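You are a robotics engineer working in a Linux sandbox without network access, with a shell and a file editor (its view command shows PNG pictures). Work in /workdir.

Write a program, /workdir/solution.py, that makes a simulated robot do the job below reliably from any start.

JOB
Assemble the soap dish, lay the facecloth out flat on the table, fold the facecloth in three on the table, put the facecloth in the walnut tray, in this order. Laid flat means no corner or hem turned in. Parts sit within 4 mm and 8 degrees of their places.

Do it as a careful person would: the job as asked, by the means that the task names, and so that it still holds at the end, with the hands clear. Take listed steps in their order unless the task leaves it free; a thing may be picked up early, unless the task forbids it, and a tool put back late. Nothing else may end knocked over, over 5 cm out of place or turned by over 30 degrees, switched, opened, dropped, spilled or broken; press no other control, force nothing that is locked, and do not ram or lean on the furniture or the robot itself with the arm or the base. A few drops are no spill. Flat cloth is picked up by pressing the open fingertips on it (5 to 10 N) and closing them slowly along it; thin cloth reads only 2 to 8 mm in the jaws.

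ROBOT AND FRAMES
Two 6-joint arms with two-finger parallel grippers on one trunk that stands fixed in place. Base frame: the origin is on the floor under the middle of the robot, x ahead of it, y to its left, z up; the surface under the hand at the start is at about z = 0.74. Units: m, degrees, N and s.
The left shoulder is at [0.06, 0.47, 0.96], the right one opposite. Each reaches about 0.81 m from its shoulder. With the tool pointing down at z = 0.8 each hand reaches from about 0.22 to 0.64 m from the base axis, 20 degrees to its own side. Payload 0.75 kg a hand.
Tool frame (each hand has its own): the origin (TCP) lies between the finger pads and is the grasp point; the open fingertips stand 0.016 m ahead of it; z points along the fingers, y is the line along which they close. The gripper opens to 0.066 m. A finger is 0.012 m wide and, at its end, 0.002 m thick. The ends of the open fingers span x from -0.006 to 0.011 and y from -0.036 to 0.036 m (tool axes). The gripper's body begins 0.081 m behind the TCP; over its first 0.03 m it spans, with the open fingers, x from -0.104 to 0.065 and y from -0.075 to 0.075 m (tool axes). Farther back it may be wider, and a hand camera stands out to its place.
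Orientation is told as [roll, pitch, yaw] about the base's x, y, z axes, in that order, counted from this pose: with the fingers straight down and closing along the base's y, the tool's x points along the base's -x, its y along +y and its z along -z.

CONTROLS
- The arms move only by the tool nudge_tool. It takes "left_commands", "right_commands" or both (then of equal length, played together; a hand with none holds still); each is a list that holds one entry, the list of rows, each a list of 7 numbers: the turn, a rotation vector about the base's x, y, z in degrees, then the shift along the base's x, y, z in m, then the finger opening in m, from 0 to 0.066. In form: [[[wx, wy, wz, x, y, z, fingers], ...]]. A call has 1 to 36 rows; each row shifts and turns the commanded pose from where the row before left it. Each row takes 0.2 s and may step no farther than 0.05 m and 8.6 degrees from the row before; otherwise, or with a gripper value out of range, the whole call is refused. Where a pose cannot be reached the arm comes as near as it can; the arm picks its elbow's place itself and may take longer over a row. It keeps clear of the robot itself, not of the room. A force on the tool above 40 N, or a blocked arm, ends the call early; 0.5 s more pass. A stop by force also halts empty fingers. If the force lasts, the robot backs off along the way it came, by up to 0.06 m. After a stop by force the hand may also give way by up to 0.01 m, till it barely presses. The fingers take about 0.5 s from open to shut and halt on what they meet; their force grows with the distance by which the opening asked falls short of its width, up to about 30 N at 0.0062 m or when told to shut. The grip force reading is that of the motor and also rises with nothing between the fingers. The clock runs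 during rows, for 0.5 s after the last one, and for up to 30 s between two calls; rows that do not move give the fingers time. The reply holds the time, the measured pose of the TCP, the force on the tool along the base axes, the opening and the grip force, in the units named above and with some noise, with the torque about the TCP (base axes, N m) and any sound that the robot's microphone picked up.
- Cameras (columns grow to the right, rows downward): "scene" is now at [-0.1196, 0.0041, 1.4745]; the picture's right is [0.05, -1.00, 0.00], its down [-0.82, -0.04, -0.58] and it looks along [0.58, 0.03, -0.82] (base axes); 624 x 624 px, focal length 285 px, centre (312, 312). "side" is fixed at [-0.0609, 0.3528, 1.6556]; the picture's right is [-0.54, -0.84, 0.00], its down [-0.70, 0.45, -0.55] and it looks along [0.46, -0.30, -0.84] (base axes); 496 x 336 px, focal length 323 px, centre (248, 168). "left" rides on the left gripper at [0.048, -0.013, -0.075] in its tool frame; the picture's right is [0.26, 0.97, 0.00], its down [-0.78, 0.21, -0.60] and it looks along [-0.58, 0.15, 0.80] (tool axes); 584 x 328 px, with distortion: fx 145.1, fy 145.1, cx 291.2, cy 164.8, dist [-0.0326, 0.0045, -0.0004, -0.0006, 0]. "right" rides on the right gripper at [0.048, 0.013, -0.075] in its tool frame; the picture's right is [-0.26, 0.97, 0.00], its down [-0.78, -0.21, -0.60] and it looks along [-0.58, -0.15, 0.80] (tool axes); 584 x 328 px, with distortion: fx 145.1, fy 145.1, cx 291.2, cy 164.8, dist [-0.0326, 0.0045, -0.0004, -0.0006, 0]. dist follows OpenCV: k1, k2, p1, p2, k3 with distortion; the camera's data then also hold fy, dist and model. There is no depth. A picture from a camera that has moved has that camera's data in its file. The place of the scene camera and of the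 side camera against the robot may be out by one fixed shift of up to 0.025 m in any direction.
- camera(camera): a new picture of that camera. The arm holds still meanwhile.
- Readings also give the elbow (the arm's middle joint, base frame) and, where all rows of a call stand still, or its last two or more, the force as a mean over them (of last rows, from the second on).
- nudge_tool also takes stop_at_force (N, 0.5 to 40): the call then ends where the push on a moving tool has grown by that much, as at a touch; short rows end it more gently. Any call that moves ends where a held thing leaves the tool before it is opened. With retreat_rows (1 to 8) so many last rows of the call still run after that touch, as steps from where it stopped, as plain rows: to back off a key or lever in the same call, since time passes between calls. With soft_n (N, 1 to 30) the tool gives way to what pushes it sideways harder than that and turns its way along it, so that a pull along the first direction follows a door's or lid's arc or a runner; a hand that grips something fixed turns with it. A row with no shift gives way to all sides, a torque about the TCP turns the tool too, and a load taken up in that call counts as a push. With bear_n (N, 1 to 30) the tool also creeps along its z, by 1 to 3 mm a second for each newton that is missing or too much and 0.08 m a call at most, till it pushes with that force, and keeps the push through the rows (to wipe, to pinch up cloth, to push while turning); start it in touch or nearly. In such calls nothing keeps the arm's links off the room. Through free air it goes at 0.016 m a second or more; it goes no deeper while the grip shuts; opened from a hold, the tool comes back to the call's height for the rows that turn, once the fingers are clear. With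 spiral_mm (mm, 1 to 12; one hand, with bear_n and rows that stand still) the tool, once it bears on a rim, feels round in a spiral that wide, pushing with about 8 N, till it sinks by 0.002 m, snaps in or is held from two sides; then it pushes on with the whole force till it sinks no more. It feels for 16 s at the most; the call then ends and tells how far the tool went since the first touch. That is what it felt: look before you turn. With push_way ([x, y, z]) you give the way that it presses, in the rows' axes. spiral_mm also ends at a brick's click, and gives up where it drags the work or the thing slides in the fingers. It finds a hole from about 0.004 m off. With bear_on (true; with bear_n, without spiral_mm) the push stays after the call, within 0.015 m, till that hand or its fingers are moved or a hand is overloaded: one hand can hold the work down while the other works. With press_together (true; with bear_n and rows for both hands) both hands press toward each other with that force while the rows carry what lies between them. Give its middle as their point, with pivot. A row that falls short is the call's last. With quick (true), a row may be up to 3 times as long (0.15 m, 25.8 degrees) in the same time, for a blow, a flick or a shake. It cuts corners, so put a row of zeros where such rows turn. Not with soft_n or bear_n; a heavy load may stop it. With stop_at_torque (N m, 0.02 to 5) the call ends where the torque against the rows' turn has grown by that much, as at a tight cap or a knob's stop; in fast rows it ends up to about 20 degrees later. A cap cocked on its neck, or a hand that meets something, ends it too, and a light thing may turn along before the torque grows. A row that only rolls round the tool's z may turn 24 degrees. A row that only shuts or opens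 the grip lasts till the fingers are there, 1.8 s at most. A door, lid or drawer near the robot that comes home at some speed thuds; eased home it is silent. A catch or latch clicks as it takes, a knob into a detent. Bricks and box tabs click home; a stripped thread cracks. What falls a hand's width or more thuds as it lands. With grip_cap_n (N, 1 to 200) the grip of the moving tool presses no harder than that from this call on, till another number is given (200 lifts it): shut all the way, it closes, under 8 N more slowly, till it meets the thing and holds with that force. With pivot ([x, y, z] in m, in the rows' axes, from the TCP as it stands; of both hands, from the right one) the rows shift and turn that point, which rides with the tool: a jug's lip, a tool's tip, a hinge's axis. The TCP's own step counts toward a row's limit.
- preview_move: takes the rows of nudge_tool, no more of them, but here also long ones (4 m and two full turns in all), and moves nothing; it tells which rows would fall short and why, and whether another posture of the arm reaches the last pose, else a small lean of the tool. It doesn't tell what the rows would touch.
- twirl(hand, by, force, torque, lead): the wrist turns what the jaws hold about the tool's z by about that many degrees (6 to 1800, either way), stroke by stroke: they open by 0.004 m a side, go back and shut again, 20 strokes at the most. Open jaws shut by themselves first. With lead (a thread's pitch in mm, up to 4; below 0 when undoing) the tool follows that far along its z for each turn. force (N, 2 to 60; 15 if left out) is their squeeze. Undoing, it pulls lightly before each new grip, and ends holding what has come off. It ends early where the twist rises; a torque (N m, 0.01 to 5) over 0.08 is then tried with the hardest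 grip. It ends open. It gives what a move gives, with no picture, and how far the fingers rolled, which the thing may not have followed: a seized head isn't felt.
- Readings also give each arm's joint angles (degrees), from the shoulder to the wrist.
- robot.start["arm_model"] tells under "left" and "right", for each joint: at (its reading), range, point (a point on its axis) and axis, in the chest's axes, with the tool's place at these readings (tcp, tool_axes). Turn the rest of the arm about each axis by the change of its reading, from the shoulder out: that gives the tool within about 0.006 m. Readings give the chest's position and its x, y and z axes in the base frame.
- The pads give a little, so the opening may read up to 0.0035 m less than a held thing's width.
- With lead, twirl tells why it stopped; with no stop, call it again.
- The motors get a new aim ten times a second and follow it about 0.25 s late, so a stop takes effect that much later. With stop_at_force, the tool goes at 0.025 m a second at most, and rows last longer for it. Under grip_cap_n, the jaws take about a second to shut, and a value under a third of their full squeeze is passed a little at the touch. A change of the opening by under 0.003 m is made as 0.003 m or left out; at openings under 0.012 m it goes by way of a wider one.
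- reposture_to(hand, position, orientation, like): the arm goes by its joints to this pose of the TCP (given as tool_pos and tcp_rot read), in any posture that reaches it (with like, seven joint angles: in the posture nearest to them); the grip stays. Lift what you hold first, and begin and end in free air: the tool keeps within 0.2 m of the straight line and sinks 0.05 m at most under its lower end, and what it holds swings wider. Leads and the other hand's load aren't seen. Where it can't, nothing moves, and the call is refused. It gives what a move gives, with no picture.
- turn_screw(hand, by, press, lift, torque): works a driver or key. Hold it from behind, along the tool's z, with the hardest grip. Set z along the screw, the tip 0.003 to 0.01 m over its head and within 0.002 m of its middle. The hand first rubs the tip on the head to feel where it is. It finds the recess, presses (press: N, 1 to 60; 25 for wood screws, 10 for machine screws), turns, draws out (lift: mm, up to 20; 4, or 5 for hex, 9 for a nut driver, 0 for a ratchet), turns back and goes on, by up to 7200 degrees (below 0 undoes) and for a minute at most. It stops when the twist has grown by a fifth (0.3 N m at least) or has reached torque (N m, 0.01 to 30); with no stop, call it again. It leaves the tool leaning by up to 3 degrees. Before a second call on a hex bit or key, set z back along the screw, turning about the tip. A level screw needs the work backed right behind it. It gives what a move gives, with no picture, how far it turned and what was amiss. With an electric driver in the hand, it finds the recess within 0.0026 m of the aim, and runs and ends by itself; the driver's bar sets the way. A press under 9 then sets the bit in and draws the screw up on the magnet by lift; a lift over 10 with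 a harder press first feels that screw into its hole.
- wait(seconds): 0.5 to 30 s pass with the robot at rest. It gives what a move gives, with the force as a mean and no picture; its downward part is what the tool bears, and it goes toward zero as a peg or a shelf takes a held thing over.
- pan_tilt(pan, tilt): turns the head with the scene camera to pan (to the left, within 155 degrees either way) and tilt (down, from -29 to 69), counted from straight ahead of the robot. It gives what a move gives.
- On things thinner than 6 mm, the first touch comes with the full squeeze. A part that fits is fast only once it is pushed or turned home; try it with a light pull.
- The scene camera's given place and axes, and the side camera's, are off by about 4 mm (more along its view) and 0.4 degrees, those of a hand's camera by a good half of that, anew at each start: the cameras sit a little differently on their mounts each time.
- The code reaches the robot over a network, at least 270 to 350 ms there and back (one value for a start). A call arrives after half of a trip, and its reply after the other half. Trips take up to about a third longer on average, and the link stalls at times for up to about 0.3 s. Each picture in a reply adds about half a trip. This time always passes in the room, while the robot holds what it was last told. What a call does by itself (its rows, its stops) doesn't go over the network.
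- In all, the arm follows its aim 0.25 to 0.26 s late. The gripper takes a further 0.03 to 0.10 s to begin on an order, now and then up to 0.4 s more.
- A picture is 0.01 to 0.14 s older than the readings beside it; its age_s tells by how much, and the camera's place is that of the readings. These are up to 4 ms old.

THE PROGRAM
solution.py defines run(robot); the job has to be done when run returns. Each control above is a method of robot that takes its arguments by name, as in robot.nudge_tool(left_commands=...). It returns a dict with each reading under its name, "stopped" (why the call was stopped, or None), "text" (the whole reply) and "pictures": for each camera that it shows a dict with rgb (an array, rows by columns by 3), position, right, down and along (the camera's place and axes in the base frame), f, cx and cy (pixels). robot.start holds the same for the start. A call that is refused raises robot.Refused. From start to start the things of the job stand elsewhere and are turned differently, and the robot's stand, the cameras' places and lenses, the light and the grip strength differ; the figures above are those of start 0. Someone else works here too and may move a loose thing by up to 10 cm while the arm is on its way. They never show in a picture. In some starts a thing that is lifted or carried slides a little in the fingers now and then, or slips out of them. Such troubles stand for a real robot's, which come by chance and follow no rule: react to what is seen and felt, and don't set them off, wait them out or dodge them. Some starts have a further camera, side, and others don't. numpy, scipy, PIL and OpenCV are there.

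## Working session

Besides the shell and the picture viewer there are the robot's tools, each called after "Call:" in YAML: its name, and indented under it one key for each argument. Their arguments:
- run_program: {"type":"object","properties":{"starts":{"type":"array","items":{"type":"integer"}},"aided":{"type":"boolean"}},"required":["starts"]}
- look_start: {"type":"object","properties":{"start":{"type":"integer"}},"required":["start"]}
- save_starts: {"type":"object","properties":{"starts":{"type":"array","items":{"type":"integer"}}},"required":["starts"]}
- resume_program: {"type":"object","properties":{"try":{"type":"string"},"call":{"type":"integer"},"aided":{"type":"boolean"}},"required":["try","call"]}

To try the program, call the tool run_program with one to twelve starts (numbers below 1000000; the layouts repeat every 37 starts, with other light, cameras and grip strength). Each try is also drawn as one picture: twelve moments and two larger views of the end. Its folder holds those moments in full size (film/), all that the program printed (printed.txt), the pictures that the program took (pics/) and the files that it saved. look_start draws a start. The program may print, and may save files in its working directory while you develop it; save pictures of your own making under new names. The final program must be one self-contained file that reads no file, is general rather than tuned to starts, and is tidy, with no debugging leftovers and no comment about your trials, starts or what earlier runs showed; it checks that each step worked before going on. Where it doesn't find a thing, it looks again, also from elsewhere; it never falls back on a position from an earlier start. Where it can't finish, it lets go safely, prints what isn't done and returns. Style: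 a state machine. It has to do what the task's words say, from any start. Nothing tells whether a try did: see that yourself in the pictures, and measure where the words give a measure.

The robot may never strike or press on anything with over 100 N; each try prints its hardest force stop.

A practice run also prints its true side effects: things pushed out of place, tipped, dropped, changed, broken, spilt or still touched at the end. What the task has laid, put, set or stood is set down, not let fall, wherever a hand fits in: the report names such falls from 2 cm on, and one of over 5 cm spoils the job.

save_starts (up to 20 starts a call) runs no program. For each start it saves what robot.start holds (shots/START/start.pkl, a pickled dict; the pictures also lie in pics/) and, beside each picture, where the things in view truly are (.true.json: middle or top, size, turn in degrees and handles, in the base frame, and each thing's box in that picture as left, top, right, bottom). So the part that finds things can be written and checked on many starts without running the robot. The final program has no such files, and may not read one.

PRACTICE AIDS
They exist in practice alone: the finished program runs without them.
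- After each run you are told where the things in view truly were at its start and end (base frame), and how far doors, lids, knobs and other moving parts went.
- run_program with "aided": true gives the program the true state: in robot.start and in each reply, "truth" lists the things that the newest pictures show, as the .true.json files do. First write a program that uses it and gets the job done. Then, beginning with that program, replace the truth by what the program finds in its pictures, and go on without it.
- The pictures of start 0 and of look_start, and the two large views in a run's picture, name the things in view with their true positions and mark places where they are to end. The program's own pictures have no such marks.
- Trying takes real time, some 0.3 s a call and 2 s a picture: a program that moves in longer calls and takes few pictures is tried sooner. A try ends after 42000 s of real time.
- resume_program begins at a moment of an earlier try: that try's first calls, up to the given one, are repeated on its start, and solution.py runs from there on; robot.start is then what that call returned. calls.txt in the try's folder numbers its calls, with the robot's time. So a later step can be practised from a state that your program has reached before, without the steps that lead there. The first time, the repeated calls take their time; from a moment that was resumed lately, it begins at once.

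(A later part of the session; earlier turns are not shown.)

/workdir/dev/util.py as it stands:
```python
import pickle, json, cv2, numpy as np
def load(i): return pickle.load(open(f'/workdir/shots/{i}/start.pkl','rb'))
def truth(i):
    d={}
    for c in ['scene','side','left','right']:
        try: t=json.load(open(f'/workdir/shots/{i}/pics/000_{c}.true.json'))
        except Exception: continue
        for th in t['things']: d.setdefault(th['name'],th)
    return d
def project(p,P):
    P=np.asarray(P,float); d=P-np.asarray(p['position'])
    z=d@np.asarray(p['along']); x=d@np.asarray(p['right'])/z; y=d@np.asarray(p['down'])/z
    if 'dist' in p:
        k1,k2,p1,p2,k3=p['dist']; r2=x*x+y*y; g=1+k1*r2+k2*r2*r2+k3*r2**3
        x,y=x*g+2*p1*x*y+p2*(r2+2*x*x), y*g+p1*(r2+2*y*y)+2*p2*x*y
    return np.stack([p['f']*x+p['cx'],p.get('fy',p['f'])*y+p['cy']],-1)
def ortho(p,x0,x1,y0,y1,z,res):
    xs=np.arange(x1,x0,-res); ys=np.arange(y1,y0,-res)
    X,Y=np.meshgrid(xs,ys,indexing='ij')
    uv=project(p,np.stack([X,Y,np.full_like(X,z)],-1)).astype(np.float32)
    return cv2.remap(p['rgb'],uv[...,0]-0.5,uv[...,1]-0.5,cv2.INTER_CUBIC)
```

```bash
cd /workdir && cat dev/f_handle.py dev/g_spread.py
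```

```text
from e_base import *  # JOIN

PAD = np.array([0.0044, 0.0, FINGERTIP])    # the middle between the fingertips, in the tool's axes
DECK_FRONT, DECK_TOP = 0.195, 0.83
RIM = 0.008
PINCH_OUTSIDE = 0.007                       # how far beside the cloth the outer finger is set down
CORNERS = np.array([[-1, 1], [1, 1], [1, -1], [-1, -1]]) / 2      # near left, far left, far right, near right
SIGN = {"left": 1, "right": -1}


def hand_points(opening):
    """Points that the fingertips sweep as they shut, and on the outside of the fingers and the gripper's body."""
    rings = [((-0.002, 0.011), y, FINGERTIP) for y in np.linspace(0, opening / 2 + 0.003, 5)]
    rings += [((-0.005, 0.011), opening / 2 + 0.009, 0.006), ((-0.008, 0.012), opening / 2 + 0.016, -0.004),
              ((-0.011, 0.013), opening / 2 + 0.02, -0.011), ((-0.015, 0.015), opening / 2 + 0.028, -0.025),
              ((0.04, 0.065), 0.03, -0.07), ((-0.04, 0.04), 0.075, -0.081), ((-0.104, 0.065), 0.04, -0.081)]
    return np.array([(x, sign * y, z) for xs, y, z in rings for x in xs for sign in (1, -1)])


def yaw_of(tool):
    """The yaw that the tool would have if it were set upright by the shortest way."""
    return heading(-(turn(lean_of(tool) * unit(np.cross(tool[:, 2], -UP))) @ tool)[:, 0])


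def pinch_opening(tip):
    return 0.054 if tip.thickness else 0.04


def tips_at(hand, place, yaw):
    tool = reaching(hand, place + FINGERTIP * UP, yaw)
    return place - tool @ PAD, tool


class Handler(Station):
    """Knows where a hand fits, and pinches, carries and lets go of cloth."""
    missed = np.zeros(2)        # the last tip that a hand's camera didn't show

    def room(self, places):
        """How far places on the table are from the nearest tray."""
        return np.minimum(*(self.things[name].distance(places) for name in TRAYS))

    def leaflet_room(self, places):
        if not len(self.leaflet):
            return np.full(np.shape(places)[:-1], 1.0)
        return spatial.cKDTree(self.leaflet).query(np.asarray(places)[..., :2])[0]

    def fits(self, position, tool, opening, but=(), margin=0.004):
        """Whether a hand in this pose is clear of the deck, the leaflet, the trays and what is on the grey one."""
        points = position + hand_points(opening) @ tool.T
        height = points[:, 2] - TABLE
        blocked = (points[:, 0] < DECK_FRONT) & (points[:, 2] < DECK_TOP)
        blocked |= self.leaflet_room(points) < 0.02 - 0.1 * height
        for name in self.things.keys() - but:
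            thing = self.things[name]
            distance = thing.distance(points)
            over = distance < 0.003 if name != "walnut tray" else np.abs(distance + RIM / 2) < RIM / 2 + 0.003
            blocked |= over & (points[:, 2] < thing.top[2] + margin)
        return not blocked.any()

    def floor(self, place):
        return TRAY_FLOOR if self.things["walnut tray"].distance(place) < 0 else TABLE

    def pinch_pose(self, hand, tip):
        """The best pose for pinching up a tip, one finger on the cloth and one beside it: (cost, pose or None)."""
        opening = pinch_opening(tip)
        spot = tip.place + (opening / 2 - PINCH_OUTSIDE) * way(tip.inward)
        spot = at(spot, self.floor(spot) + 0.003 + tip.thickness / 2)
        slant = turn(np.degrees(np.arcsin(tip.thickness / opening)) * at(way(tip.inward - 90), 0))
        outward = heading(spot - SHOULDER[hand])
        skews = (0,) if tip.thickness else (0, 15, -15, 30, -30, 45, -45)
        for cost, skew, lean in sorted(((k / 30) ** 2 + (n / 30) ** 2, k, n) for k in skews for n in range(0, 49, 4)):
            yaw = wrap(tip.inward - 90 + skew, 180)
            tool = slant @ pointing(yaw, lean, outward + wrap(yaw - outward, 180))
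            position = spot - tool @ PAD
            if reachable(hand, position, tool) and self.fits(position, tool, opening):
                return cost, (position, tool)
        return np.inf, None

    def choose_place(self, width=SHORT):
        """The corners of a free place on the table for the flat cloth, where the hands reach them best."""
        own = CORNERS * [LONG + SHORT - width, width]
        rim = np.vstack([np.linspace(own[i - 1], own[i], 15, endpoint=False) for i in (1, 2, 3, 0)])
        centres = Plan((0.44, -0.06), 0.16, 0.005).grid().reshape(-1, 1, 2)
        shoulders = np.array([SHOULDER[h][:2] for h in ("left", "left", "right", "right")])
        best = (np.inf, None)
        for yaw in range(-21, 40, 3):
            places = centres + rim @ rot_z(yaw)[:2, :2].T
            corners = places[:, ::15]
            room = np.minimum(self.room(places), self.things["walnut tray"].distance(places) - 0.015).min(1)
            reach = np.linalg.norm(corners - shoulders, axis=2).max(1)
            cost = reach + 4 * np.maximum(reach - 0.66, 0) - 2 * np.minimum(room, 0.04) - 6 * np.minimum(room, 0.02)
            cost += 10 * np.maximum(0.26 - corners[..., 0].min(1), 0) + 3 * np.maximum(corners[..., 0].max(1) - 0.63, 0)
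            cost += 3 * np.maximum(0.11 - self.leaflet_room(corners[:, 1:3]).min(1), 0)
            if cost.min() < best[0]:
                best = (cost.min(), corners[cost.argmin()])
        return best[1]

    def tips(self, hand):
        position, tool = self.arms.pose(hand)
        return position + tool @ PAD

    def holds(self, hand):
        return self.arms.width(hand) > 0.0012

    def seen_from_hand(self, hand, tip):
        """Where the hand's camera shows a tip of the cloth, or None if it has gone."""
        outline = find_cloth(self.eyes.look(hand), self.floor(tip.place) + 0.003 + tip.thickness)
        if outline is None:
            return None
        alike = [t.place for t in outline.tips() if not tip.thickness]
        for places, within in ((alike, 0.025), (outline.points if tip.doubt() > 2 else [], 0.015 + tip.thickness)):
            seen = min(places, key=lambda place: np.linalg.norm(place - tip.place), default=None)
            if seen is not None and np.linalg.norm(seen - tip.place) < within:
                return seen
        return None

    def pinch(self, tips):
        """Pinches up a tip of the cloth with each of these hands, if it is still there; whether all hold it."""
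        poses = {h: self.pinch_pose(h, tip)[1] for h, tip in tips.items()}
        opening = max(map(pinch_opening, tips.values()))
        if None in poses.values() or not self.travel({h: (p + 0.07 * UP, tool) for h, (p, tool) in poses.items()}, jaw=opening):
            return False
        for hand, tip in tips.items():
            seen = self.seen_from_hand(hand, tip)
            print("      seen", hand, None if seen is None else (seen - tip.place).round(3))  # DEV
            if seen is not None:
                poses[hand] = (poses[hand][0] + at(seen - tip.place, 0), poses[hand][1])
            elif np.linalg.norm(tip.place - self.missed) > 0.01:
                self.missed = tip.place
                return False
            if not self.fits(*poses[hand], opening):
                print("      no room", hand)  # DEV
                poses[hand] = self.pinch_pose(hand, tip.moved_to(tip.place if seen is None else seen))[1]
                if poses[hand] is None:
                    return False
        self.arms.go({h: (p + 0.03 * UP, tool) for h, (p, tool) in poses.items()}, step=0.02)
        self.arms.go({h: (p + 0.006 * UP, tool) for h, (p, tool) in poses.items()}, step=0.012)
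        print("      off", *[(self.arms.position(h) - poses[h][0]).round(3) for h in poses], [round(lean_of(t)) for _, t in poses.values()])  # DEV
        return self.press_and_close(tips, opening)

    def press_and_close(self, hands, opening):
        self.arms.jaws(hands, opening, 5, bear_n=7)
        closing = [[0.0] * 6 + [w] for w in np.r_[np.arange(opening - 0.005, 0.013, -0.005), 0.0, 0.0]]
        if not self.arms.send(dict.fromkeys(hands, closing), bear_n=7):
            self.arms.jaws(hands, 0.0, 2)
        print("      held", [self.arms.width(h) for h in hands])  # DEV
        return all(map(self.holds, hands))

    def carry(self, paths, **options):
        """paths: for each hand a list of (place of the fingertips, yaw). Whether all hands still hold the cloth.

        After a stop, hands that still hold it go on to the paths' ends."""
        paths = {h: [tips_at(h, *stop) for stop in path] for h, path in paths.items()}
        for _ in range(3):
            if self.arms.follow(paths, **options) or not any(map(self.holds, paths)):
                break
            print("      cut short:", self.arms.reply["stopped"], [l for l in self.arms.reply["text"].split("\n") if "reach" in l])  # DEV
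            paths = {h: path[-1:] for h, path in paths.items()}
        print("      carried", self.arms.reply["stopped"], [self.arms.width(h) for h in paths], *[(self.arms.position(h) - paths[h][-1][0]).round(3) for h in paths])  # DEV
        return all(map(self.holds, paths))

    def let_go(self, hands, opening=0.03):
        self.arms.jaws(hands, opening, 2)
        self.arms.go({h: (self.arms.position(h) + max(TABLE + 0.1 - self.tips(h)[2], 0.0) * UP, self.arms.tool(h))
                      for h in hands}, step=0.015)
from f_handle import *  # JOIN

LOW = TABLE + 0.012
DRAG_HEIGHT = TABLE + 0.025
CLOTH_REACH = 0.68
STRIP_THICKNESS, HANG = 0.012, SHORT - 0.025
LAYING = [(-0.131, 0, 0.29), (-0.131, 0, 0.243), (-0.049, 0, 0.198), (0.009, 0, 0.148), (0.057, 0, 0.096),
          (0.089, 0, 0.048), (0.104, 0, 0.02)]      # the fingertips' way, from the middle of the tray's floor
FLOP = 0.042                    # how far ahead of the fingers a carried corner comes to lie


def between(a, b, share):
    return a + share * (b - a)


class ClothWork(Handler):
    """Drags, spreads, folds and stows the cloth."""
    thin_grips = 0

    def look_at_cloth(self, z=CLOTH_TOP):
        self.travel(ASIDE)
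        scene = self.eyes.look("scene")
        self.leaflet = find_leaflet(scene)
        for name in TRAYS:
            self.track(scene, name)
        return find_cloth(scene, z)

    def best_pair(self, outline, avoid):
        """The two tips that most likely are neighbouring corners which the hands can take: (cost, tips by hand)."""
        tips = [t for t in outline.tips() if t.doubt() < 6]
        costs = {(h, t): self.pinch_pose(h, t)[0] for h in HANDS for t in tips}
        best = (np.inf, None)
        for left in tips:
            for right in tips:
                line = left.place - right.place
                span = np.linalg.norm(line)
                if 0.17 < span < LONG + 0.02 and abs(wrap(heading(line) - 90)) < 110:
                    cost = left.doubt() + right.doubt() + 0.5 * (costs["left", left] + costs["right", right])
                    cost += max(SHORT - 0.02 - span, 0) / 0.02 + abs(wrap(heading(line) - 90)) / 90
                    cost += (span > SHORT + 0.015) * (6.0 if outline.area > 0.88 * LONG * SHORT else 2.0)
                    cost += abs(abs(wrap(left.inward - right.inward)) - 90) / 30
                    cost += 3.0 * all(np.linalg.norm(t.place - avoid, axis=1).min() < 0.08 for t in (left, right))
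                    if cost < best[0]:
                        best = (cost, {"left": left, "right": right})
        return best

    def best_drag(self, outline, place):
        """The tip, the hand and the path by which the cloth is best drawn open toward a corner of its place."""
        best = (np.inf, None)
        for tip in outline.tips():
            for hand in HANDS:
                cost = min(tip.doubt(), 6) + 0.5 * self.pinch_pose(hand, tip)[0]
                for corner in between(place, place.mean(0), 0.15):
                    path = [tip.place, corner]
                    via = between(place[1], place[2], 0.3) + 0.08 * unit(place[0] - place[1])
                    if self.things["grey tray"].distance(np.linspace(*path, 20)).min() < 0.12 and tip.place[1] > via[1] > corner[1]:
                        path.insert(1, via)
                    places = np.vstack([np.linspace(a, b, 12)[1:] for a, b in zip(path, path[1:])])
                    within = np.linalg.norm(places - SHOULDER[hand][:2], axis=1) < CLOTH_REACH
                    places = places[:np.argmin(np.r_[within, False])]
                    run = np.linalg.norm(places[-1] - tip.place) if len(places) else 0.0
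                    if run > 0.05:
                        total = cost + (wrap(heading(places[0] - tip.place) - tip.inward - 180) / 45) ** 2 - 6 * run
                        if total < best[0]:
                            best = (total, (hand, tip, places))
        return best[1]

    def drag(self, hand, tip, places):
        if self.pinch({hand: tip}):
            start, yaw = self.tips(hand), yaw_of(self.arms.tool(hand))
            spin = np.clip(wrap(heading(places[-1] - places[max(len(places) - 4, 0)]) - tip.inward - 180), -45, 45)
            stops = [(at(start, self.height_over(start)), yaw)]
            stops += [(at(p, self.height_over(p)), yaw + spin * k / len(places)) for k, p in enumerate(places) if k % 2]
            self.carry({hand: stops + [(at(places[-1], LOW), yaw + spin)]})
        self.let_go([hand])

    def height_over(self, place):
        """How high the fingertips pass over a place when they drag the cloth."""
        if self.things["grey tray"].distance(place) < 0.04:
            return TABLE + 0.08
        return DRAG_HEIGHT + 0.025 * (self.things["walnut tray"].distance(place) < 0.03)

    def spread(self, tips):
        """Lifts the cloth by two corners, lets it hang and lays it down toward the robot. Returns where they lie."""
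        line = tips["left"].place - tips["right"].place
        width = LONG if np.linalg.norm(line) > SHORT + 0.015 else SHORT
        place = self.choose_place(width)
        if self.pinch(tips):
            along, across, near = unit(place[1] - place[0]), heading(place[0] - place[3]), between(place[0], place[3], 0.5)
            if way(tips["left"].inward) @ way(heading(line) - 90) < 0:
                near = near + 0.025 * along
            middle = between(tips["left"].place, tips["right"].place, 0.5)
            yaws = {h: yaw_of(self.arms.tool(h)) for h in HANDS}
            hang = LONG + SHORT - width - 0.02

            def stops(centre, z, share=1.0):
                spin = share * wrap(across - heading(line))
                span = between(np.linalg.norm(line) - 0.03, width - 0.03, share)
                return {h: (at(centre + SIGN[h] * span / 2 * way(heading(line) + spin), z), np.clip(yaws[h] + spin, -75, 75))
                        for h in HANDS}

            top = near + (hang + 0.02) * along
            rise = [stops(middle, TABLE + 0.06, 0.0)]
            rise += [stops(between(middle, top, k), TABLE + between(0.06, hang + 0.04, k), k) for k in (0.33, 0.67, 1.0)]
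            fall = [stops(near + hang * along, TABLE + hang), stops(near + 0.06 * along, TABLE + 0.045),
                    stops(near + 0.025 * along, LOW)]
            for leg in (rise, fall):
                if any(map(self.holds, HANDS)):
                    self.carry({h: [stop[h] for stop in leg] for h in HANDS})
        self.let_go(HANDS)
        return place[[0, 3]]

    def fold(self, taken, opposite, share, floor):
        """Carries a left and a right corner a share of the way to the opposite ones and lays them on a floor."""
        if self.pinch(dict(zip(HANDS, taken))):
            goals = [between(start.place, end.place, share) for start, end in zip(taken, opposite)]
            paths = {}
            for hand, tip, goal, other in zip(HANDS, taken, goals, goals[::-1]):
                start, yaw = self.tips(hand)[:2], yaw_of(self.arms.tool(hand))
                end = goal + 0.013 * unit(other - goal) - FLOP * unit(goal - tip.place)
                paths[hand] = [(at(between(start, end, part), floor + z), yaw)
                               for part, z in ((0.1, 0.035), (0.5, 0.08), (0.8, 0.04), (1.0, 0.012))]
            self.carry({h: path[:-1] for h, path in paths.items()}, step=0.02)
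            self.carry({h: path[-1:] for h, path in paths.items()}, step=0.012)
        self.let_go(HANDS)

    def stow(self, ends):
        """Takes the folded cloth by one end, lets it hang and lays it along the walnut tray, the same side up.

        If the tray leaves the fingers no room, it draws the cloth away from it instead. False if it can do neither."""
        tips = sorted((Tip(head, 180, heading(tail - head), thickness=STRIP_THICKNESS) for head, tail in (ends, ends[::-1])),
                      key=lambda tip: abs(wrap(tip.inward - 135)))
        near_tray = self.things["walnut tray"].distance(between(*ends, 0.5)) < 0.05
        for head in tips if near_tray else tips[:1]:
            if self.pinch_pose("right", head)[1] is not None:
                if self.pinch({"right": head}) and self.has_all_layers():
                    self.lift_and_lay(head)
                self.let_go(["right"])
                return True
        if near_tray or self.pinch_pose("left", tips[1])[1] is None:
            return False
        if self.pinch({"left": tips[1]}):
            start, yaw = self.tips("left")[:2], yaw_of(self.arms.tool("left"))
            self.carry({"left": [(at(start - run * way(tips[1].inward), LOW + 0.005), yaw) for run in (0.005, 0.04)]}, step=0.01)
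        self.let_go(["left"])
        return True

    def has_all_layers(self):
        """Whether the right hand's grip is as thick as the folded cloth; after each thin one it asks for less."""
        enough = self.arms.width("right") > 0.008 - 0.0012 * self.thin_grips
        self.thin_grips += not enough
        return enough

    def lift_and_lay(self, head):
        start, yaw = self.tips("right"), yaw_of(self.arms.tool("right"))
        above = start[:2] + 0.75 * HANG * way(head.inward)
        rise = [(at(start, TABLE + 0.05), yaw), (at(above, TABLE + 0.9 * HANG), yaw), (at(above, TABLE + HANG + 0.06), yaw)]
        if self.carry({"right": rise}, step=0.02):
            self.lay_in_tray(yaw - head.inward)

    def lay_in_tray(self, skew):
        """skew: the yaw of the hand less the heading in which the strip lay from it."""
        for _ in range(3):
            tray, yaw = self.things["walnut tray"], yaw_of(self.arms.tool("right"))
            over, *down = [(at(tray.foot, TRAY_FLOOR) + rot_z(tray.yaw) @ stop, wrap(tray.yaw + 180 + skew)) for stop in LAYING]
            halfway = (between(self.tips("right"), over[0], 0.5), between(yaw, over[1], 0.5))
            if not self.carry({"right": [halfway, over]}, step=0.02, twist=5.0):
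                return
            if not self.track(self.eyes.look("scene"), "walnut tray"):
                break
        self.carry({"right": down}, step=0.015)
```

```bash
cd /workdir && cat dev/h_dish.py dev/i_job.py; cat dev/exp.py
```

```text
from g_spread import *  # JOIN

# ---------------------------------------------------------------- the soap dish

FITTER = "left"
SEAT = {"dish": 0.0, "rack": 0.0055, "soap": 0.026}                 # each part's foot above the dish's foot
GRIP_DEPTHS = {"rack": (0.009, 0.007, 0.005), "soap": (0.015, 0.012, 0.009)}
LYING_FLAT = (0.006, 0.006, 5.0, 0.001, 0.4, 0.4)
LYING_ANYHOW = (0.006, 0.006, 5.0, 0.005, 6.0, 6.0)
ROUND_THE_RACK = (0.0003, 0.0006, 0.6)
AS_GRIPPED = (0.004, 0.002, 2.0, 0.002, 0.1, 0.1)
SLID = [(0, 0, 0), (0, 0, 0, -0.005), (0, 0, 0, 0, 0, 10), (0, 0, 0, 0, 0, -10), (0.008, 0, 0), (-0.008, 0, 0)]
NEARBY = [(0, 0, 0), (0.005, 0, 0), (-0.005, 0, 0), (0, 0.005, 0), (0, -0.005, 0)]
TIPPED = [(0, 0, 0), (0, 0.003, 0, 0.006, 13, 0), (0, -0.003, 0, 0.006, -13, 0), (0, 0, 0, 0.006, 0, 7), (0, 0, 0, 0.006, 0, -7)]


def match(view, guess, spread, spans=(8, 6, 4, 2)):
    """Fits a part to a hand's picture: (how well its visible outline is met, Thing)."""
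    share, thing, _ = refine(view, guess, spread, spans)
    return min(share / max(view.in_sight(thing), 0.25), 1.0), thing


class DishWork(Handler):
    """Finds the parts of the soap dish from close above and sets one on the other."""

    def covering(self, name):
        """The later parts that lie on this one."""
        later = PARTS[PARTS.index(name) + 1:]
        return [self.things[n] for n in later if self.things[name].distance(self.things[n].foot) < 0.01]

    def level_under(self, part):
        """The height at which a part would lie flat where it is."""
        dish = self.things["dish"]
        if part.name != "dish" and dish.distance(part.foot) < -0.015:
            return dish.foot[2] + SEAT[part.name]
        return TRAY_FLOOR if self.things["grey tray"].distance(part.foot) < 0 else TABLE

    def rack_is_in(self):
        """Whether the rack lies level at the height that it has only between the walls of the dish."""
        dish, rack = self.things["dish"], self.things["rack"]
        return dish.distance(rack.foot) < -0.015 and rack.tilt < 2.5 and abs(rack.foot[2] - dish.foot[2] - SEAT["rack"]) < 0.0045

    def dish_round_rack(self, view):
        """The dish, slid along the rack that sits in it to where both ends of its rim show as white bands."""
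        rack, size = self.things["rack"].level(self.things["dish"].foot[2]), SHAPES["dish"].size
        shifts = np.linspace(-0.009, 0.009, 37)
        bands = 0.0
        for end in (size[0] / 2 - 0.002) * np.array([1, -1]):
            rim = np.stack(np.broadcast_arrays(end + shifts[:, None], np.linspace(-0.02, 0.02, 21), size[2]), -1)
            blue = np.log(12 + view.sample(view.rgb, view.pixels(rack.foot + rim @ rack.axes.T))[..., 2].mean(1))
            bands = bands + np.maximum(blue[6:-6] - np.maximum(blue[:-12], blue[12:]), 0)
        self.dev_bands = bands  # DEV
        return Thing("dish", rack.foot + shifts[6 + np.argmax(bands)] * rack.axes[:, 0], rack.axes)

    def recognise(self, view, name):
        """The part as a hand's picture shows it, or None."""
        known = self.things[name]
        bare = view.without(*self.covering(name))
        if name == "dish" and self.rack_is_in():
            quality, part = match(bare, self.dish_round_rack(view), ROUND_THE_RACK, (2, 2))
            print("      dish round rack %s yaw %.1f quality %.2f" % ((part.foot * 1000).round(1), part.yaw, quality))  # DEV
            if quality > 0.3:
                return part.level(known.foot[2])
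        quality, part = match(bare, known.level(self.level_under(known)), LYING_FLAT)
        if quality < 0.9:
            guesses = [known, search(view, name, known.foot[2], known.foot, 0.12)[1]]
            guesses += [Thing(name, upper.foot, upper.axes) for upper in self.covering(name)[:1]]
            guesses = [guess.level(self.level_under(guess)) for guess in guesses]
            fits = [match(bare, guess.moved(by), LYING_FLAT) for guess in guesses for by in NEARBY]
            loose = [match(bare, guess.moved(by), LYING_ANYHOW) for guess in guesses for by in TIPPED]
            quality, part = max(fits + [(q - 0.12, t) for q, t in loose], key=lambda f: f[0])
        print("      %s %s yaw %.1f tilt %.1f quality %.2f" % (name, (part.foot * 1000).round(1), part.yaw, part.tilt, quality))  # DEV
        return part if quality > 0.55 else None

    def examine(self, name):
        """Looks from close above at a part and at what lies on it; whether all of that was recognised."""
        for _ in range(3):
            known, pile = self.things[name], [self.things[name]] + self.covering(name)
            height = max(max(part.top[2] for part in pile) + 0.035, TABLE + 0.065)
            self.travel({FITTER: tips_at(FITTER, at(known.foot, height), known.yaw)}, jaw=OPEN, settle=True)
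            view = self.eyes.look(FITTER)
            for part in pile[::-1]:
                found = self.recognise(view, part.name)
                if found is None:
                    return False
                self.things[part.name] = found
            if np.linalg.norm(found.foot - known.foot) < 0.015 and abs(wrap(found.yaw - known.yaw, 180)) < 12:
                return True
        return False

    def locate(self, name):
        """Examines a part, and looks for it from farther off if it isn't where it was; whether it was found."""
        pile = [self.things[name]] + self.covering(name)
        for camera, pose in ((FITTER, viewpoint(FITTER, pile[0].foot, 0.28, 0, 12)), ("scene", ASIDE[FITTER])):
            if self.examine(name):
                return True
            self.travel({FITTER: pose})
            view = self.eyes.look(camera)
            self.track(view, "grey tray")
            for count in range(len(pile), 0, -1):
                top = pile[count - 1]
                found = find(view, top.name, top.foot, 0.2, self.level_under(top), 0.72 if count == len(pile) else 1.0)
                print("      looked for", top.name, camera, found and found.foot)  # DEV
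                if found:
                    self.things.update({p.name: Thing(p.name, at(found.foot, p.foot[2]), found.axes) for p in pile[:count]})
        return self.examine(name)

    def seat(self, name):
        """Where a part belongs."""
        dish, rack = self.things["dish"], self.things["rack"]
        middle = dish.foot if name == "rack" else between(dish.foot, rack.foot, 0.5)
        return Thing(name, at(middle, dish.foot[2] + SEAT[name]), rot_z(dish.yaw))

    def seated(self, name, within):
        """Whether a part sits in its place, so near to the middle of each part under it."""
        part, seat = self.things[name], self.seat(name)
        if name == "rack":
            return self.rack_is_in() and np.linalg.norm((part.foot - seat.foot)[:2]) < within
        off = max(np.linalg.norm((part.foot - self.things[under].foot)[:2]) for under in ("rack", "dish"))
        return off < within and part.tilt < 3 and abs(wrap(part.yaw - seat.yaw, 180)) < 5

    def grip_pose(self, name):
        """The fingers across a part, as deep and as near its middle as its neighbours leave room for."""
        part = self.things[name]
        tool = part.axes @ pointing(wrap(heading(part.axes[:, 0]) - part.yaw))
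        if not reachable(FITTER, part.top, tool):
            tool = reaching(FITTER, part.top, part.yaw)
        poses = [(part.top + part.axes @ [along, 0, -depth] - tool @ PAD, tool)
                 for along in (0, 0.008, -0.008, 0.016, -0.016) for depth in GRIP_DEPTHS[name]]
        return next((pose for pose in poses if self.fits(*pose, OPEN, {name, "grey tray"}, 0.001)), poses[2])

    def take(self, name):
        """Grips a part that has just been examined; whether it is in the fingers."""
        position, tool = self.grip_pose(name)
        self.arms.go({FITTER: (position - 0.016 * tool[:, 2], tool)}, step=0.012, settle=True)
        found = self.recognise(self.eyes.look(FITTER).without(*self.covering(name)), name)
        if found is None or np.linalg.norm(found.foot - self.things[name].foot) > 0.005:
            return False
        self.things[name] = found
        self.arms.go({FITTER: self.grip_pose(name)}, step=0.008, ease=2, settle=True)
        print("      off", ((self.arms.position(FITTER) - self.grip_pose(name)[0]) * 1000).round(1))  # DEV
        self.arms.jaws([FITTER], 0.0, 2)
        self.in_hand = found.within(*self.arms.pose(FITTER))
        return self.grips(name)

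    def grips(self, name):
        return abs(self.arms.width(FITTER) + 0.002 - SHAPES[name].size[1]) < 0.005

    def bring(self, goal, step=0.01, ease=3):
        """Moves the part in the hand to a pose and sees how it is held; the picture, or None if the part is lost."""
        held = self.in_hand
        tool = goal.axes @ rot_z(wrap(heading(held.axes[:, 0]) + 180 - held.yaw)) @ held.axes.T
        if not reachable(FITTER, goal.foot - tool @ held.foot, tool):
            tool = reaching(FITTER, goal.foot - tool @ held.foot, yaw_of(tool))
        self.arms.go({FITTER: (goal.foot - tool @ held.foot, tool)}, step=step, twist=3.0, ease=ease, settle=True, free=ease == 1)
        pose = self.arms.pose(FITTER)
        part = self.things[held.name] = held.out_of(*pose)
        if not self.grips(held.name):
            print("      lost:", self.arms.reply["stopped"], self.arms.width(FITTER))  # DEV
            self.things[held.name] = part.level(self.level_under(part))
            return None
        view = self.eyes.look(FITTER)
        slid = [match(view, part.moved(by), LYING_ANYHOW) for by in SLID]
        quality, part = max([match(view, part, AS_GRIPPED)] + [(q - 0.08, t) for q, t in slid], key=lambda f: f[0])
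        print("      off", ((part.foot - goal.foot) * 1000).round(1), "held", (part.within(*pose).foot * 1000).round(1), "tilt %.1f q %.2f" % (part.tilt, quality))  # DEV
        if quality > 0.55:
            self.things[held.name], self.in_hand = part, part.within(*pose)
        return view

    def way_in(self, name):
        """The poses by which a part comes down into its seat.

        The rack goes in with one side low, slides till that side meets the wall of the dish, and is then levelled."""
        seat = self.seat(name)
        rim = self.things["dish"].top[2] - seat.foot[2]
        tips = self.tips(FITTER)[2] - self.things[name].foot[2]
        stages = {"rack": [(0.004, rim + 0.016, 10), (0.004, rim + 0.009, 10), (0.004, rim, 10),
                           (-0.002, rim - 0.001, 10), (-0.002, max(rim + 0.002 - tips, 0.0), 0)],
                  "soap": [(0, up, 0) for up in (0.015, 0.009, 0.004, 0.0)]}[name]
        return [Thing(name, [0, aside, up], turn([roll, 0, 0])).out_of(seat.foot, seat.axes) for aside, up, roll in stages]

    def dish_stays(self, view, name):
        """Whether the dish is still under the part in the hand, as far as a picture can tell."""
        view = view.without(*{self.things[name], *self.covering("dish")})
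        dish = self.things["dish"]
        share, found, _ = refine(view, dish, LYING_FLAT)
        print("      dish again", ((found.foot - dish.foot) * 1000).round(1), "%.2f of %.2f" % (share, view.in_sight(dish)))  # DEV
        return view.in_sight(dish) < 0.1 or share > 0.3 * view.in_sight(dish)

    def lower(self, name):
        """Brings the part in the hand down into its seat, anew if it ends beside it; False if the dish has gone."""
        for attempt in range(3):
            for stage, goal in enumerate(self.way_in(name)):
                view = self.bring(goal) if stage else self.bring(goal, 0.015, 1)
                if view is None:
                    return True
                if stage == 1 and not self.dish_stays(view, name):
                    return False
            off = (self.things[name].foot - goal.foot) @ goal.axes
            if np.linalg.norm(off[:2] * [1, name == "soap"]) < 0.0017 + 0.0004 * attempt:
                break
        return True

    def move_over(self, goal, height):
        """Lifts the part in the hand to a height and lowers it from there to a pose."""
        lifted = [Thing(part.name, at(part.foot, height), part.axes) for part in (self.things[goal.name], goal)]
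        return all(self.bring(stop, 0.012, 1) for stop in lifted + [goal.moved([0, 0, 0, 0.002])])

    def release(self):
        self.arms.jaws([FITTER], OPEN, 3)
        position, tool = self.arms.pose(FITTER)
        self.arms.go({FITTER: (position + 0.035 * UP, tool)}, step=0.012)

    def put(self, name):
        """Takes a part that has just been examined and sets it in its seat, or back if the dish has been moved."""
        if self.take(name):
            origin, height = self.things[name], self.way_in(name)[0].foot[2]
            if self.bring(Thing(name, at(origin.foot, height), origin.axes), 0.012, 1) and not self.lower(name):
                self.move_over(origin, height)
        self.release()

    def take_off_soap(self):
        """Lays the soap, just examined, on the end of the grey tray that is farther from the dish."""
        if self.take("soap"):
            soap, tray = self.things["soap"], self.things["grey tray"]
            spot = max((tray.foot + y * tray.axes[:, 1] for y in (0.1, -0.1)), key=self.things["dish"].distance)
            self.move_over(Thing("soap", at(spot, TRAY_FLOOR), rot_z(soap.yaw)), soap.foot[2] + 0.02)
        self.release()
from h_dish import *  # JOIN

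# ---------------------------------------------------------------- the job as a state machine

STEPS = ("assemble the soap dish", "lay the facecloth flat", "fold it in three", "put it in the walnut tray")
CORNER_HANDS = ("left", "left", "right", "right")


def measures(corners, lengths, widths):
    """Whether a rectangle's left and right side lie in one range, and its far and near side in another."""
    return bool(corners) and all(low < side < high for side, (low, high) in zip(sides(corners), (lengths, widths) * 2))


class Job(DishWork, ClothWork):
    """Each state looks whether the step before it worked, acts on what it sees and names the next state."""
    MOST_VISITS = {"explore": 6, "assemble": 18, "flatten": 25, "fold_near": 8, "fold_far": 12, "put_away": 10, "check": 10}

    def __init__(self, robot):
        super().__init__(robot)
        self.visits = dict.fromkeys(self.MOST_VISITS, 0)
        self.assembled = self.hung = False
        self.cloth_steps = 0
        self.puts = dict.fromkeys(PARTS, 0)
        self.spreads = 0
        self.corners = None
        self.doubtful = np.zeros((1, 2))        # corners by which the cloth is better not lifted next

    def left_to_do(self):
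        return STEPS[:not self.assembled] + STEPS[1 + self.cloth_steps:]

    def run(self, state="explore"):
        while state != "finished":
            self.visits[state] += 1
            if self.visits[state] > self.MOST_VISITS[state]:
                raise GiveUp("too many attempts to " + state.replace("_", " "))
            try:
                state = getattr(self, state)()
            except self.arms.robot.Refused as refusal:
                print("A move was refused:", refusal)
                self.free_hands()

    def free_hands(self):
        """Sets down whatever a hand still holds and takes both hands away."""
        for hand in HANDS:
            if self.arms.jaw[hand] == 0 and self.holds(hand):
                position, tool = self.arms.pose(hand)
                self.arms.go({hand: (at(position, LOW + FINGERTIP), tool)}, step=0.012, free=False, stop_at_force=12)
        self.let_go(HANDS, OPEN)
        self.travel(ASIDE)

    def explore(self):
        return "assemble" if self.survey() else "explore"

    def in_place(self, name):
        """Whether a part sits well enough: at first better than asked, to allow for the error of seeing it."""
        settled = self.assembled or self.covering(name)
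        return self.seated(name, 0.004 if settled else 0.003 + 0.0003 * min(self.puts[name] // 2, 3))

    def assemble(self):
        if not self.locate("dish"):
            return "explore"
        for name in ("rack", "soap"):
            if not (self.in_place(name) or self.locate(name)):
                return "explore"
            if not self.in_place(name):
                self.assembled = False
                if self.covering(name):
                    self.take_off_soap()
                else:
                    self.puts[name] += 1
                    self.put(name)
                return "assemble"
        self.assembled = True
        self.travel(ASIDE)
        return "finished" if self.cloth_steps == 3 else "flatten"

    def lies_flat(self, outline):
        """Whether the cloth, hung out and laid down, has four sharp corners and its full size, within reach."""
        slack = 0.004 * np.clip(self.spreads - 2, 0, 2)
        return (self.hung and measures(self.corners, (LONG - 0.005 - slack, LONG + 0.025), (SHORT - 0.013 - slack, SHORT + 0.015))
                and max(tip.doubt() for tip in self.corners) < 1.5 and self.room(outline.points).min() > 0
                and all(self.pinch_pose(hand, tip)[0] < 4 for hand, tip in zip(CORNER_HANDS, self.corners)))

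    def flatten(self):
        self.cloth_steps = 0
        outline = self.look_at_cloth()
        if outline is None:
            return "flatten"
        self.corners = outline.rectangle(0)
        if self.lies_flat(outline):
            self.cloth_steps = 1
            return "fold_near"
        cost, pair = self.best_pair(outline, self.doubtful)
        self.hung = cost < 5
        if self.hung:
            print("   spread %.1f" % cost, *[t.place for t in pair.values()])  # DEV
            self.spreads += 1
            self.doubtful = self.spread(pair)
            return "flatten"
        drag = self.best_drag(outline, self.choose_place())
        if drag is None:
            raise GiveUp("the facecloth is out of reach")
        print("   drag (pair %.1f)" % cost, drag[0], drag[1].place, drag[2][-1])  # DEV
        self.drag(*drag)
        return "flatten"

    def fold_near(self):
        near_left, far_left, far_right, near_right = self.corners
        self.fold((near_left, near_right), (far_left, far_right), 0.645, TABLE + 0.006)
        return "fold_far"

    def fold_far(self):
        outline = self.look_at_cloth()
        corners = outline and outline.rectangle(0)
        if not corners:
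            return "flatten"
        near_left, far_left, far_right, near_right = corners
        if not measures(corners, (0.6 * LONG, 0.73 * LONG), (SHORT - 0.02, SHORT + 0.02)):
            self.doubtful = np.array([near_left.place, near_right.place])
            return "flatten"
        self.fold((far_left, far_right), (near_left, near_right), 0.965, TABLE + 0.014)
        return "put_away"

    def put_away(self):
        outline = self.look_at_cloth(TABLE + STRIP_THICKNESS)
        if outline is None or not outline.folded_in_three():
            return "fold_far"
        self.cloth_steps = 2
        return "check" if self.stow(outline.strip()[0]) else "flatten"

    def check(self):
        outline = self.look_at_cloth(TRAY_FLOOR + STRIP_THICKNESS)
        if outline is None or not outline.folded_in_three(0.015):
            return "flatten"
        if self.things["walnut tray"].distance(outline.points).max() > 0.008:
            return "check" if self.stow(outline.strip()[0]) else "flatten"
        self.cloth_steps = 3
        return "assemble"


def run(robot):
    job = Job(robot)
    try:
        job.run()
        print("The job is done.")
    except GiveUp as reason:
        job.free_hands()
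        print("Stopped: %s. Not done: %s." % (reason, "; ".join(job.left_to_do())))
import sys,os,time; sys.path.insert(0,'/workdir/dev')
from i_job import *
from dbg import *
from util import load
def start_no(): return int(os.getcwd().split('start')[-1].split('_')[0])
def begin(robot,cls=Station,fresh=False):
    """station with calibration, from the cache where there is one"""
    d=Dbg(robot); n=start_no(); f='/workdir/cal/%d.pkl'%n
    if os.path.exists(f) and not fresh:
        c=pickle.load(open(f,'rb'))
        real=d.start
        d.start=dict(real); d.start['pictures']=c['pictures']
        s=cls(d); s.arms.offsets=c['offsets']; s.arms.friction=c['friction']; s.eyes.mounts=c['mounts']; s.eyes.given_mounts=c['given']; s.things=c['things']
    else:
        s=cls(d); print('survey',Station.survey(s) or Station.survey(s),list(s.things))
        pickle.dump(dict(pictures={k:robot.start['pictures'][k] for k in MOUNT_SPREAD},offsets=s.arms.offsets,friction=s.arms.friction,mounts=s.eyes.mounts,given=s.eyes.given_mounts,things=s.things),open(f,'wb'))
    d.extra=lambda:dict(mounts=s.eyes.mounts,given=s.eyes.given_mounts,offsets=s.arms.offsets,things=dict(s.things))
    return d,s
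def view_of(p):
    """calibrated view from a saved picture"""
    class A: offsets=p['offsets']
    e=Eyes.__new__(Eyes); e.arms=A; e.mounts=p['mounts']; e.given_mounts=p['given']
    return e.view(p['cam'],p)
import contextlib, traceback
SUMMARY=[]
def note(*a):
    print(*a); SUMMARY.append(' '.join(map(str,a)))
def quiet(f):
    def run(robot):
        with open('log.txt','w') as fh, contextlib.redirect_stdout(fh):
            try: f(robot)
            except Exception: note(traceback.format_exc()[-900:])
        print(*SUMMARY,sep='\n')
    return run

NAMES=dict(dish='china soap dish',rack='bamboo soap rack',soap='pink rose soap')
class DevJob(Job):
    def run(self,state='explore'):
        d=self.arms.robot
        while state!='finished':
            self.visits[state]+=1
            if self.visits[state]>self.MOST_VISITS[state]: raise GiveUp(state)
            d.tag=state; self.info=''; print('==',state,'pic',d.n,'call',d.calls,'t',self.arms.reply['t'])
            n=d.n; self.acts=''; nxt=getattr(self,state)()
            note('%s p%d c%d %s%s'%(state,n,d.calls,self.info,self.acts)); state=nxt
    def look_at_cloth(self,z=CLOTH_TOP):
        o=super().look_at_cloth(z); d=self.arms.robot; c=d.truth.get('facecloth',{})
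        if o is not None:
            r=o.rectangle(0); _,l,w=o.strip()
            self.info='open %s a%.2f '%(c.get('lies_open'),o.area/.0896)+(str((sides(r)*1000).round().astype(int))+' d%.1f'%max(t.doubt() for t in r) if r and o.area>.04 else 'box %.3f %.3f fill %.2f'%(l,w,o.area/l/w))
            if d.tag=='check': self.info+=' in %.3f'%self.things['walnut tray'].distance(o.points).max()
            print('  ',self.info,c.get('own_corners'))
        return o
    def spread(self,p): self.acts+=' spread'; return super().spread(p)
    def drag(self,h,*a): self.acts+=' drag '+h; return super().drag(h,*a)
    def put(self,n): self.acts+=' put '+n; return super().put(n)
    def take_off_soap(self): self.acts+=' soap off'; return super().take_off_soap()
    def pinch(self,t):
        ok=super().pinch(t)
        if not ok: self.acts+=' NOPINCH'
        return ok
    def carry(self,p,**k):
        ok=super().carry(p,**k)
        if not ok: self.acts+=' LOST'
        return ok
    def track(self,v,n):
        ok=super().track(v,n)
        if ok: self.acts+=' MOVED '+n
        return ok
def resume(robot,run,cls=None):
    """job with the knowledge that an earlier run had at its last picture before this moment"""
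    import glob
    cls=cls or DevJob
    d=Dbg(robot); s=cls.__new__(cls)
    ps=[pickle.load(open(f,'rb')) for f in sorted(glob.glob('/workdir/runs/%s_start%d/p*.pkl'%(run,start_no())))]
    ps=[p for p in ps if p['reading']['t']<=robot.start['t']+1e-3] or ps[:1]; p=ps[-1]
    init=Eyes.__init__; Eyes.__init__=lambda e,arms:setattr(e,'arms',arms)
    s.__init__(d); Eyes.__init__=init
    s.eyes.mounts=p['mounts']; s.eyes.given_mounts=p['given']; s.arms.offsets=p['offsets']; s.arms.friction=p['friction']; s.things=p['things']
    d.truth=dict(p['truth'])
    d.extra=lambda:dict(mounts=s.eyes.mounts,given=s.eyes.given_mounts,offsets=s.arms.offsets,things=dict(s.things),friction=s.arms.friction)
    return d,s
```

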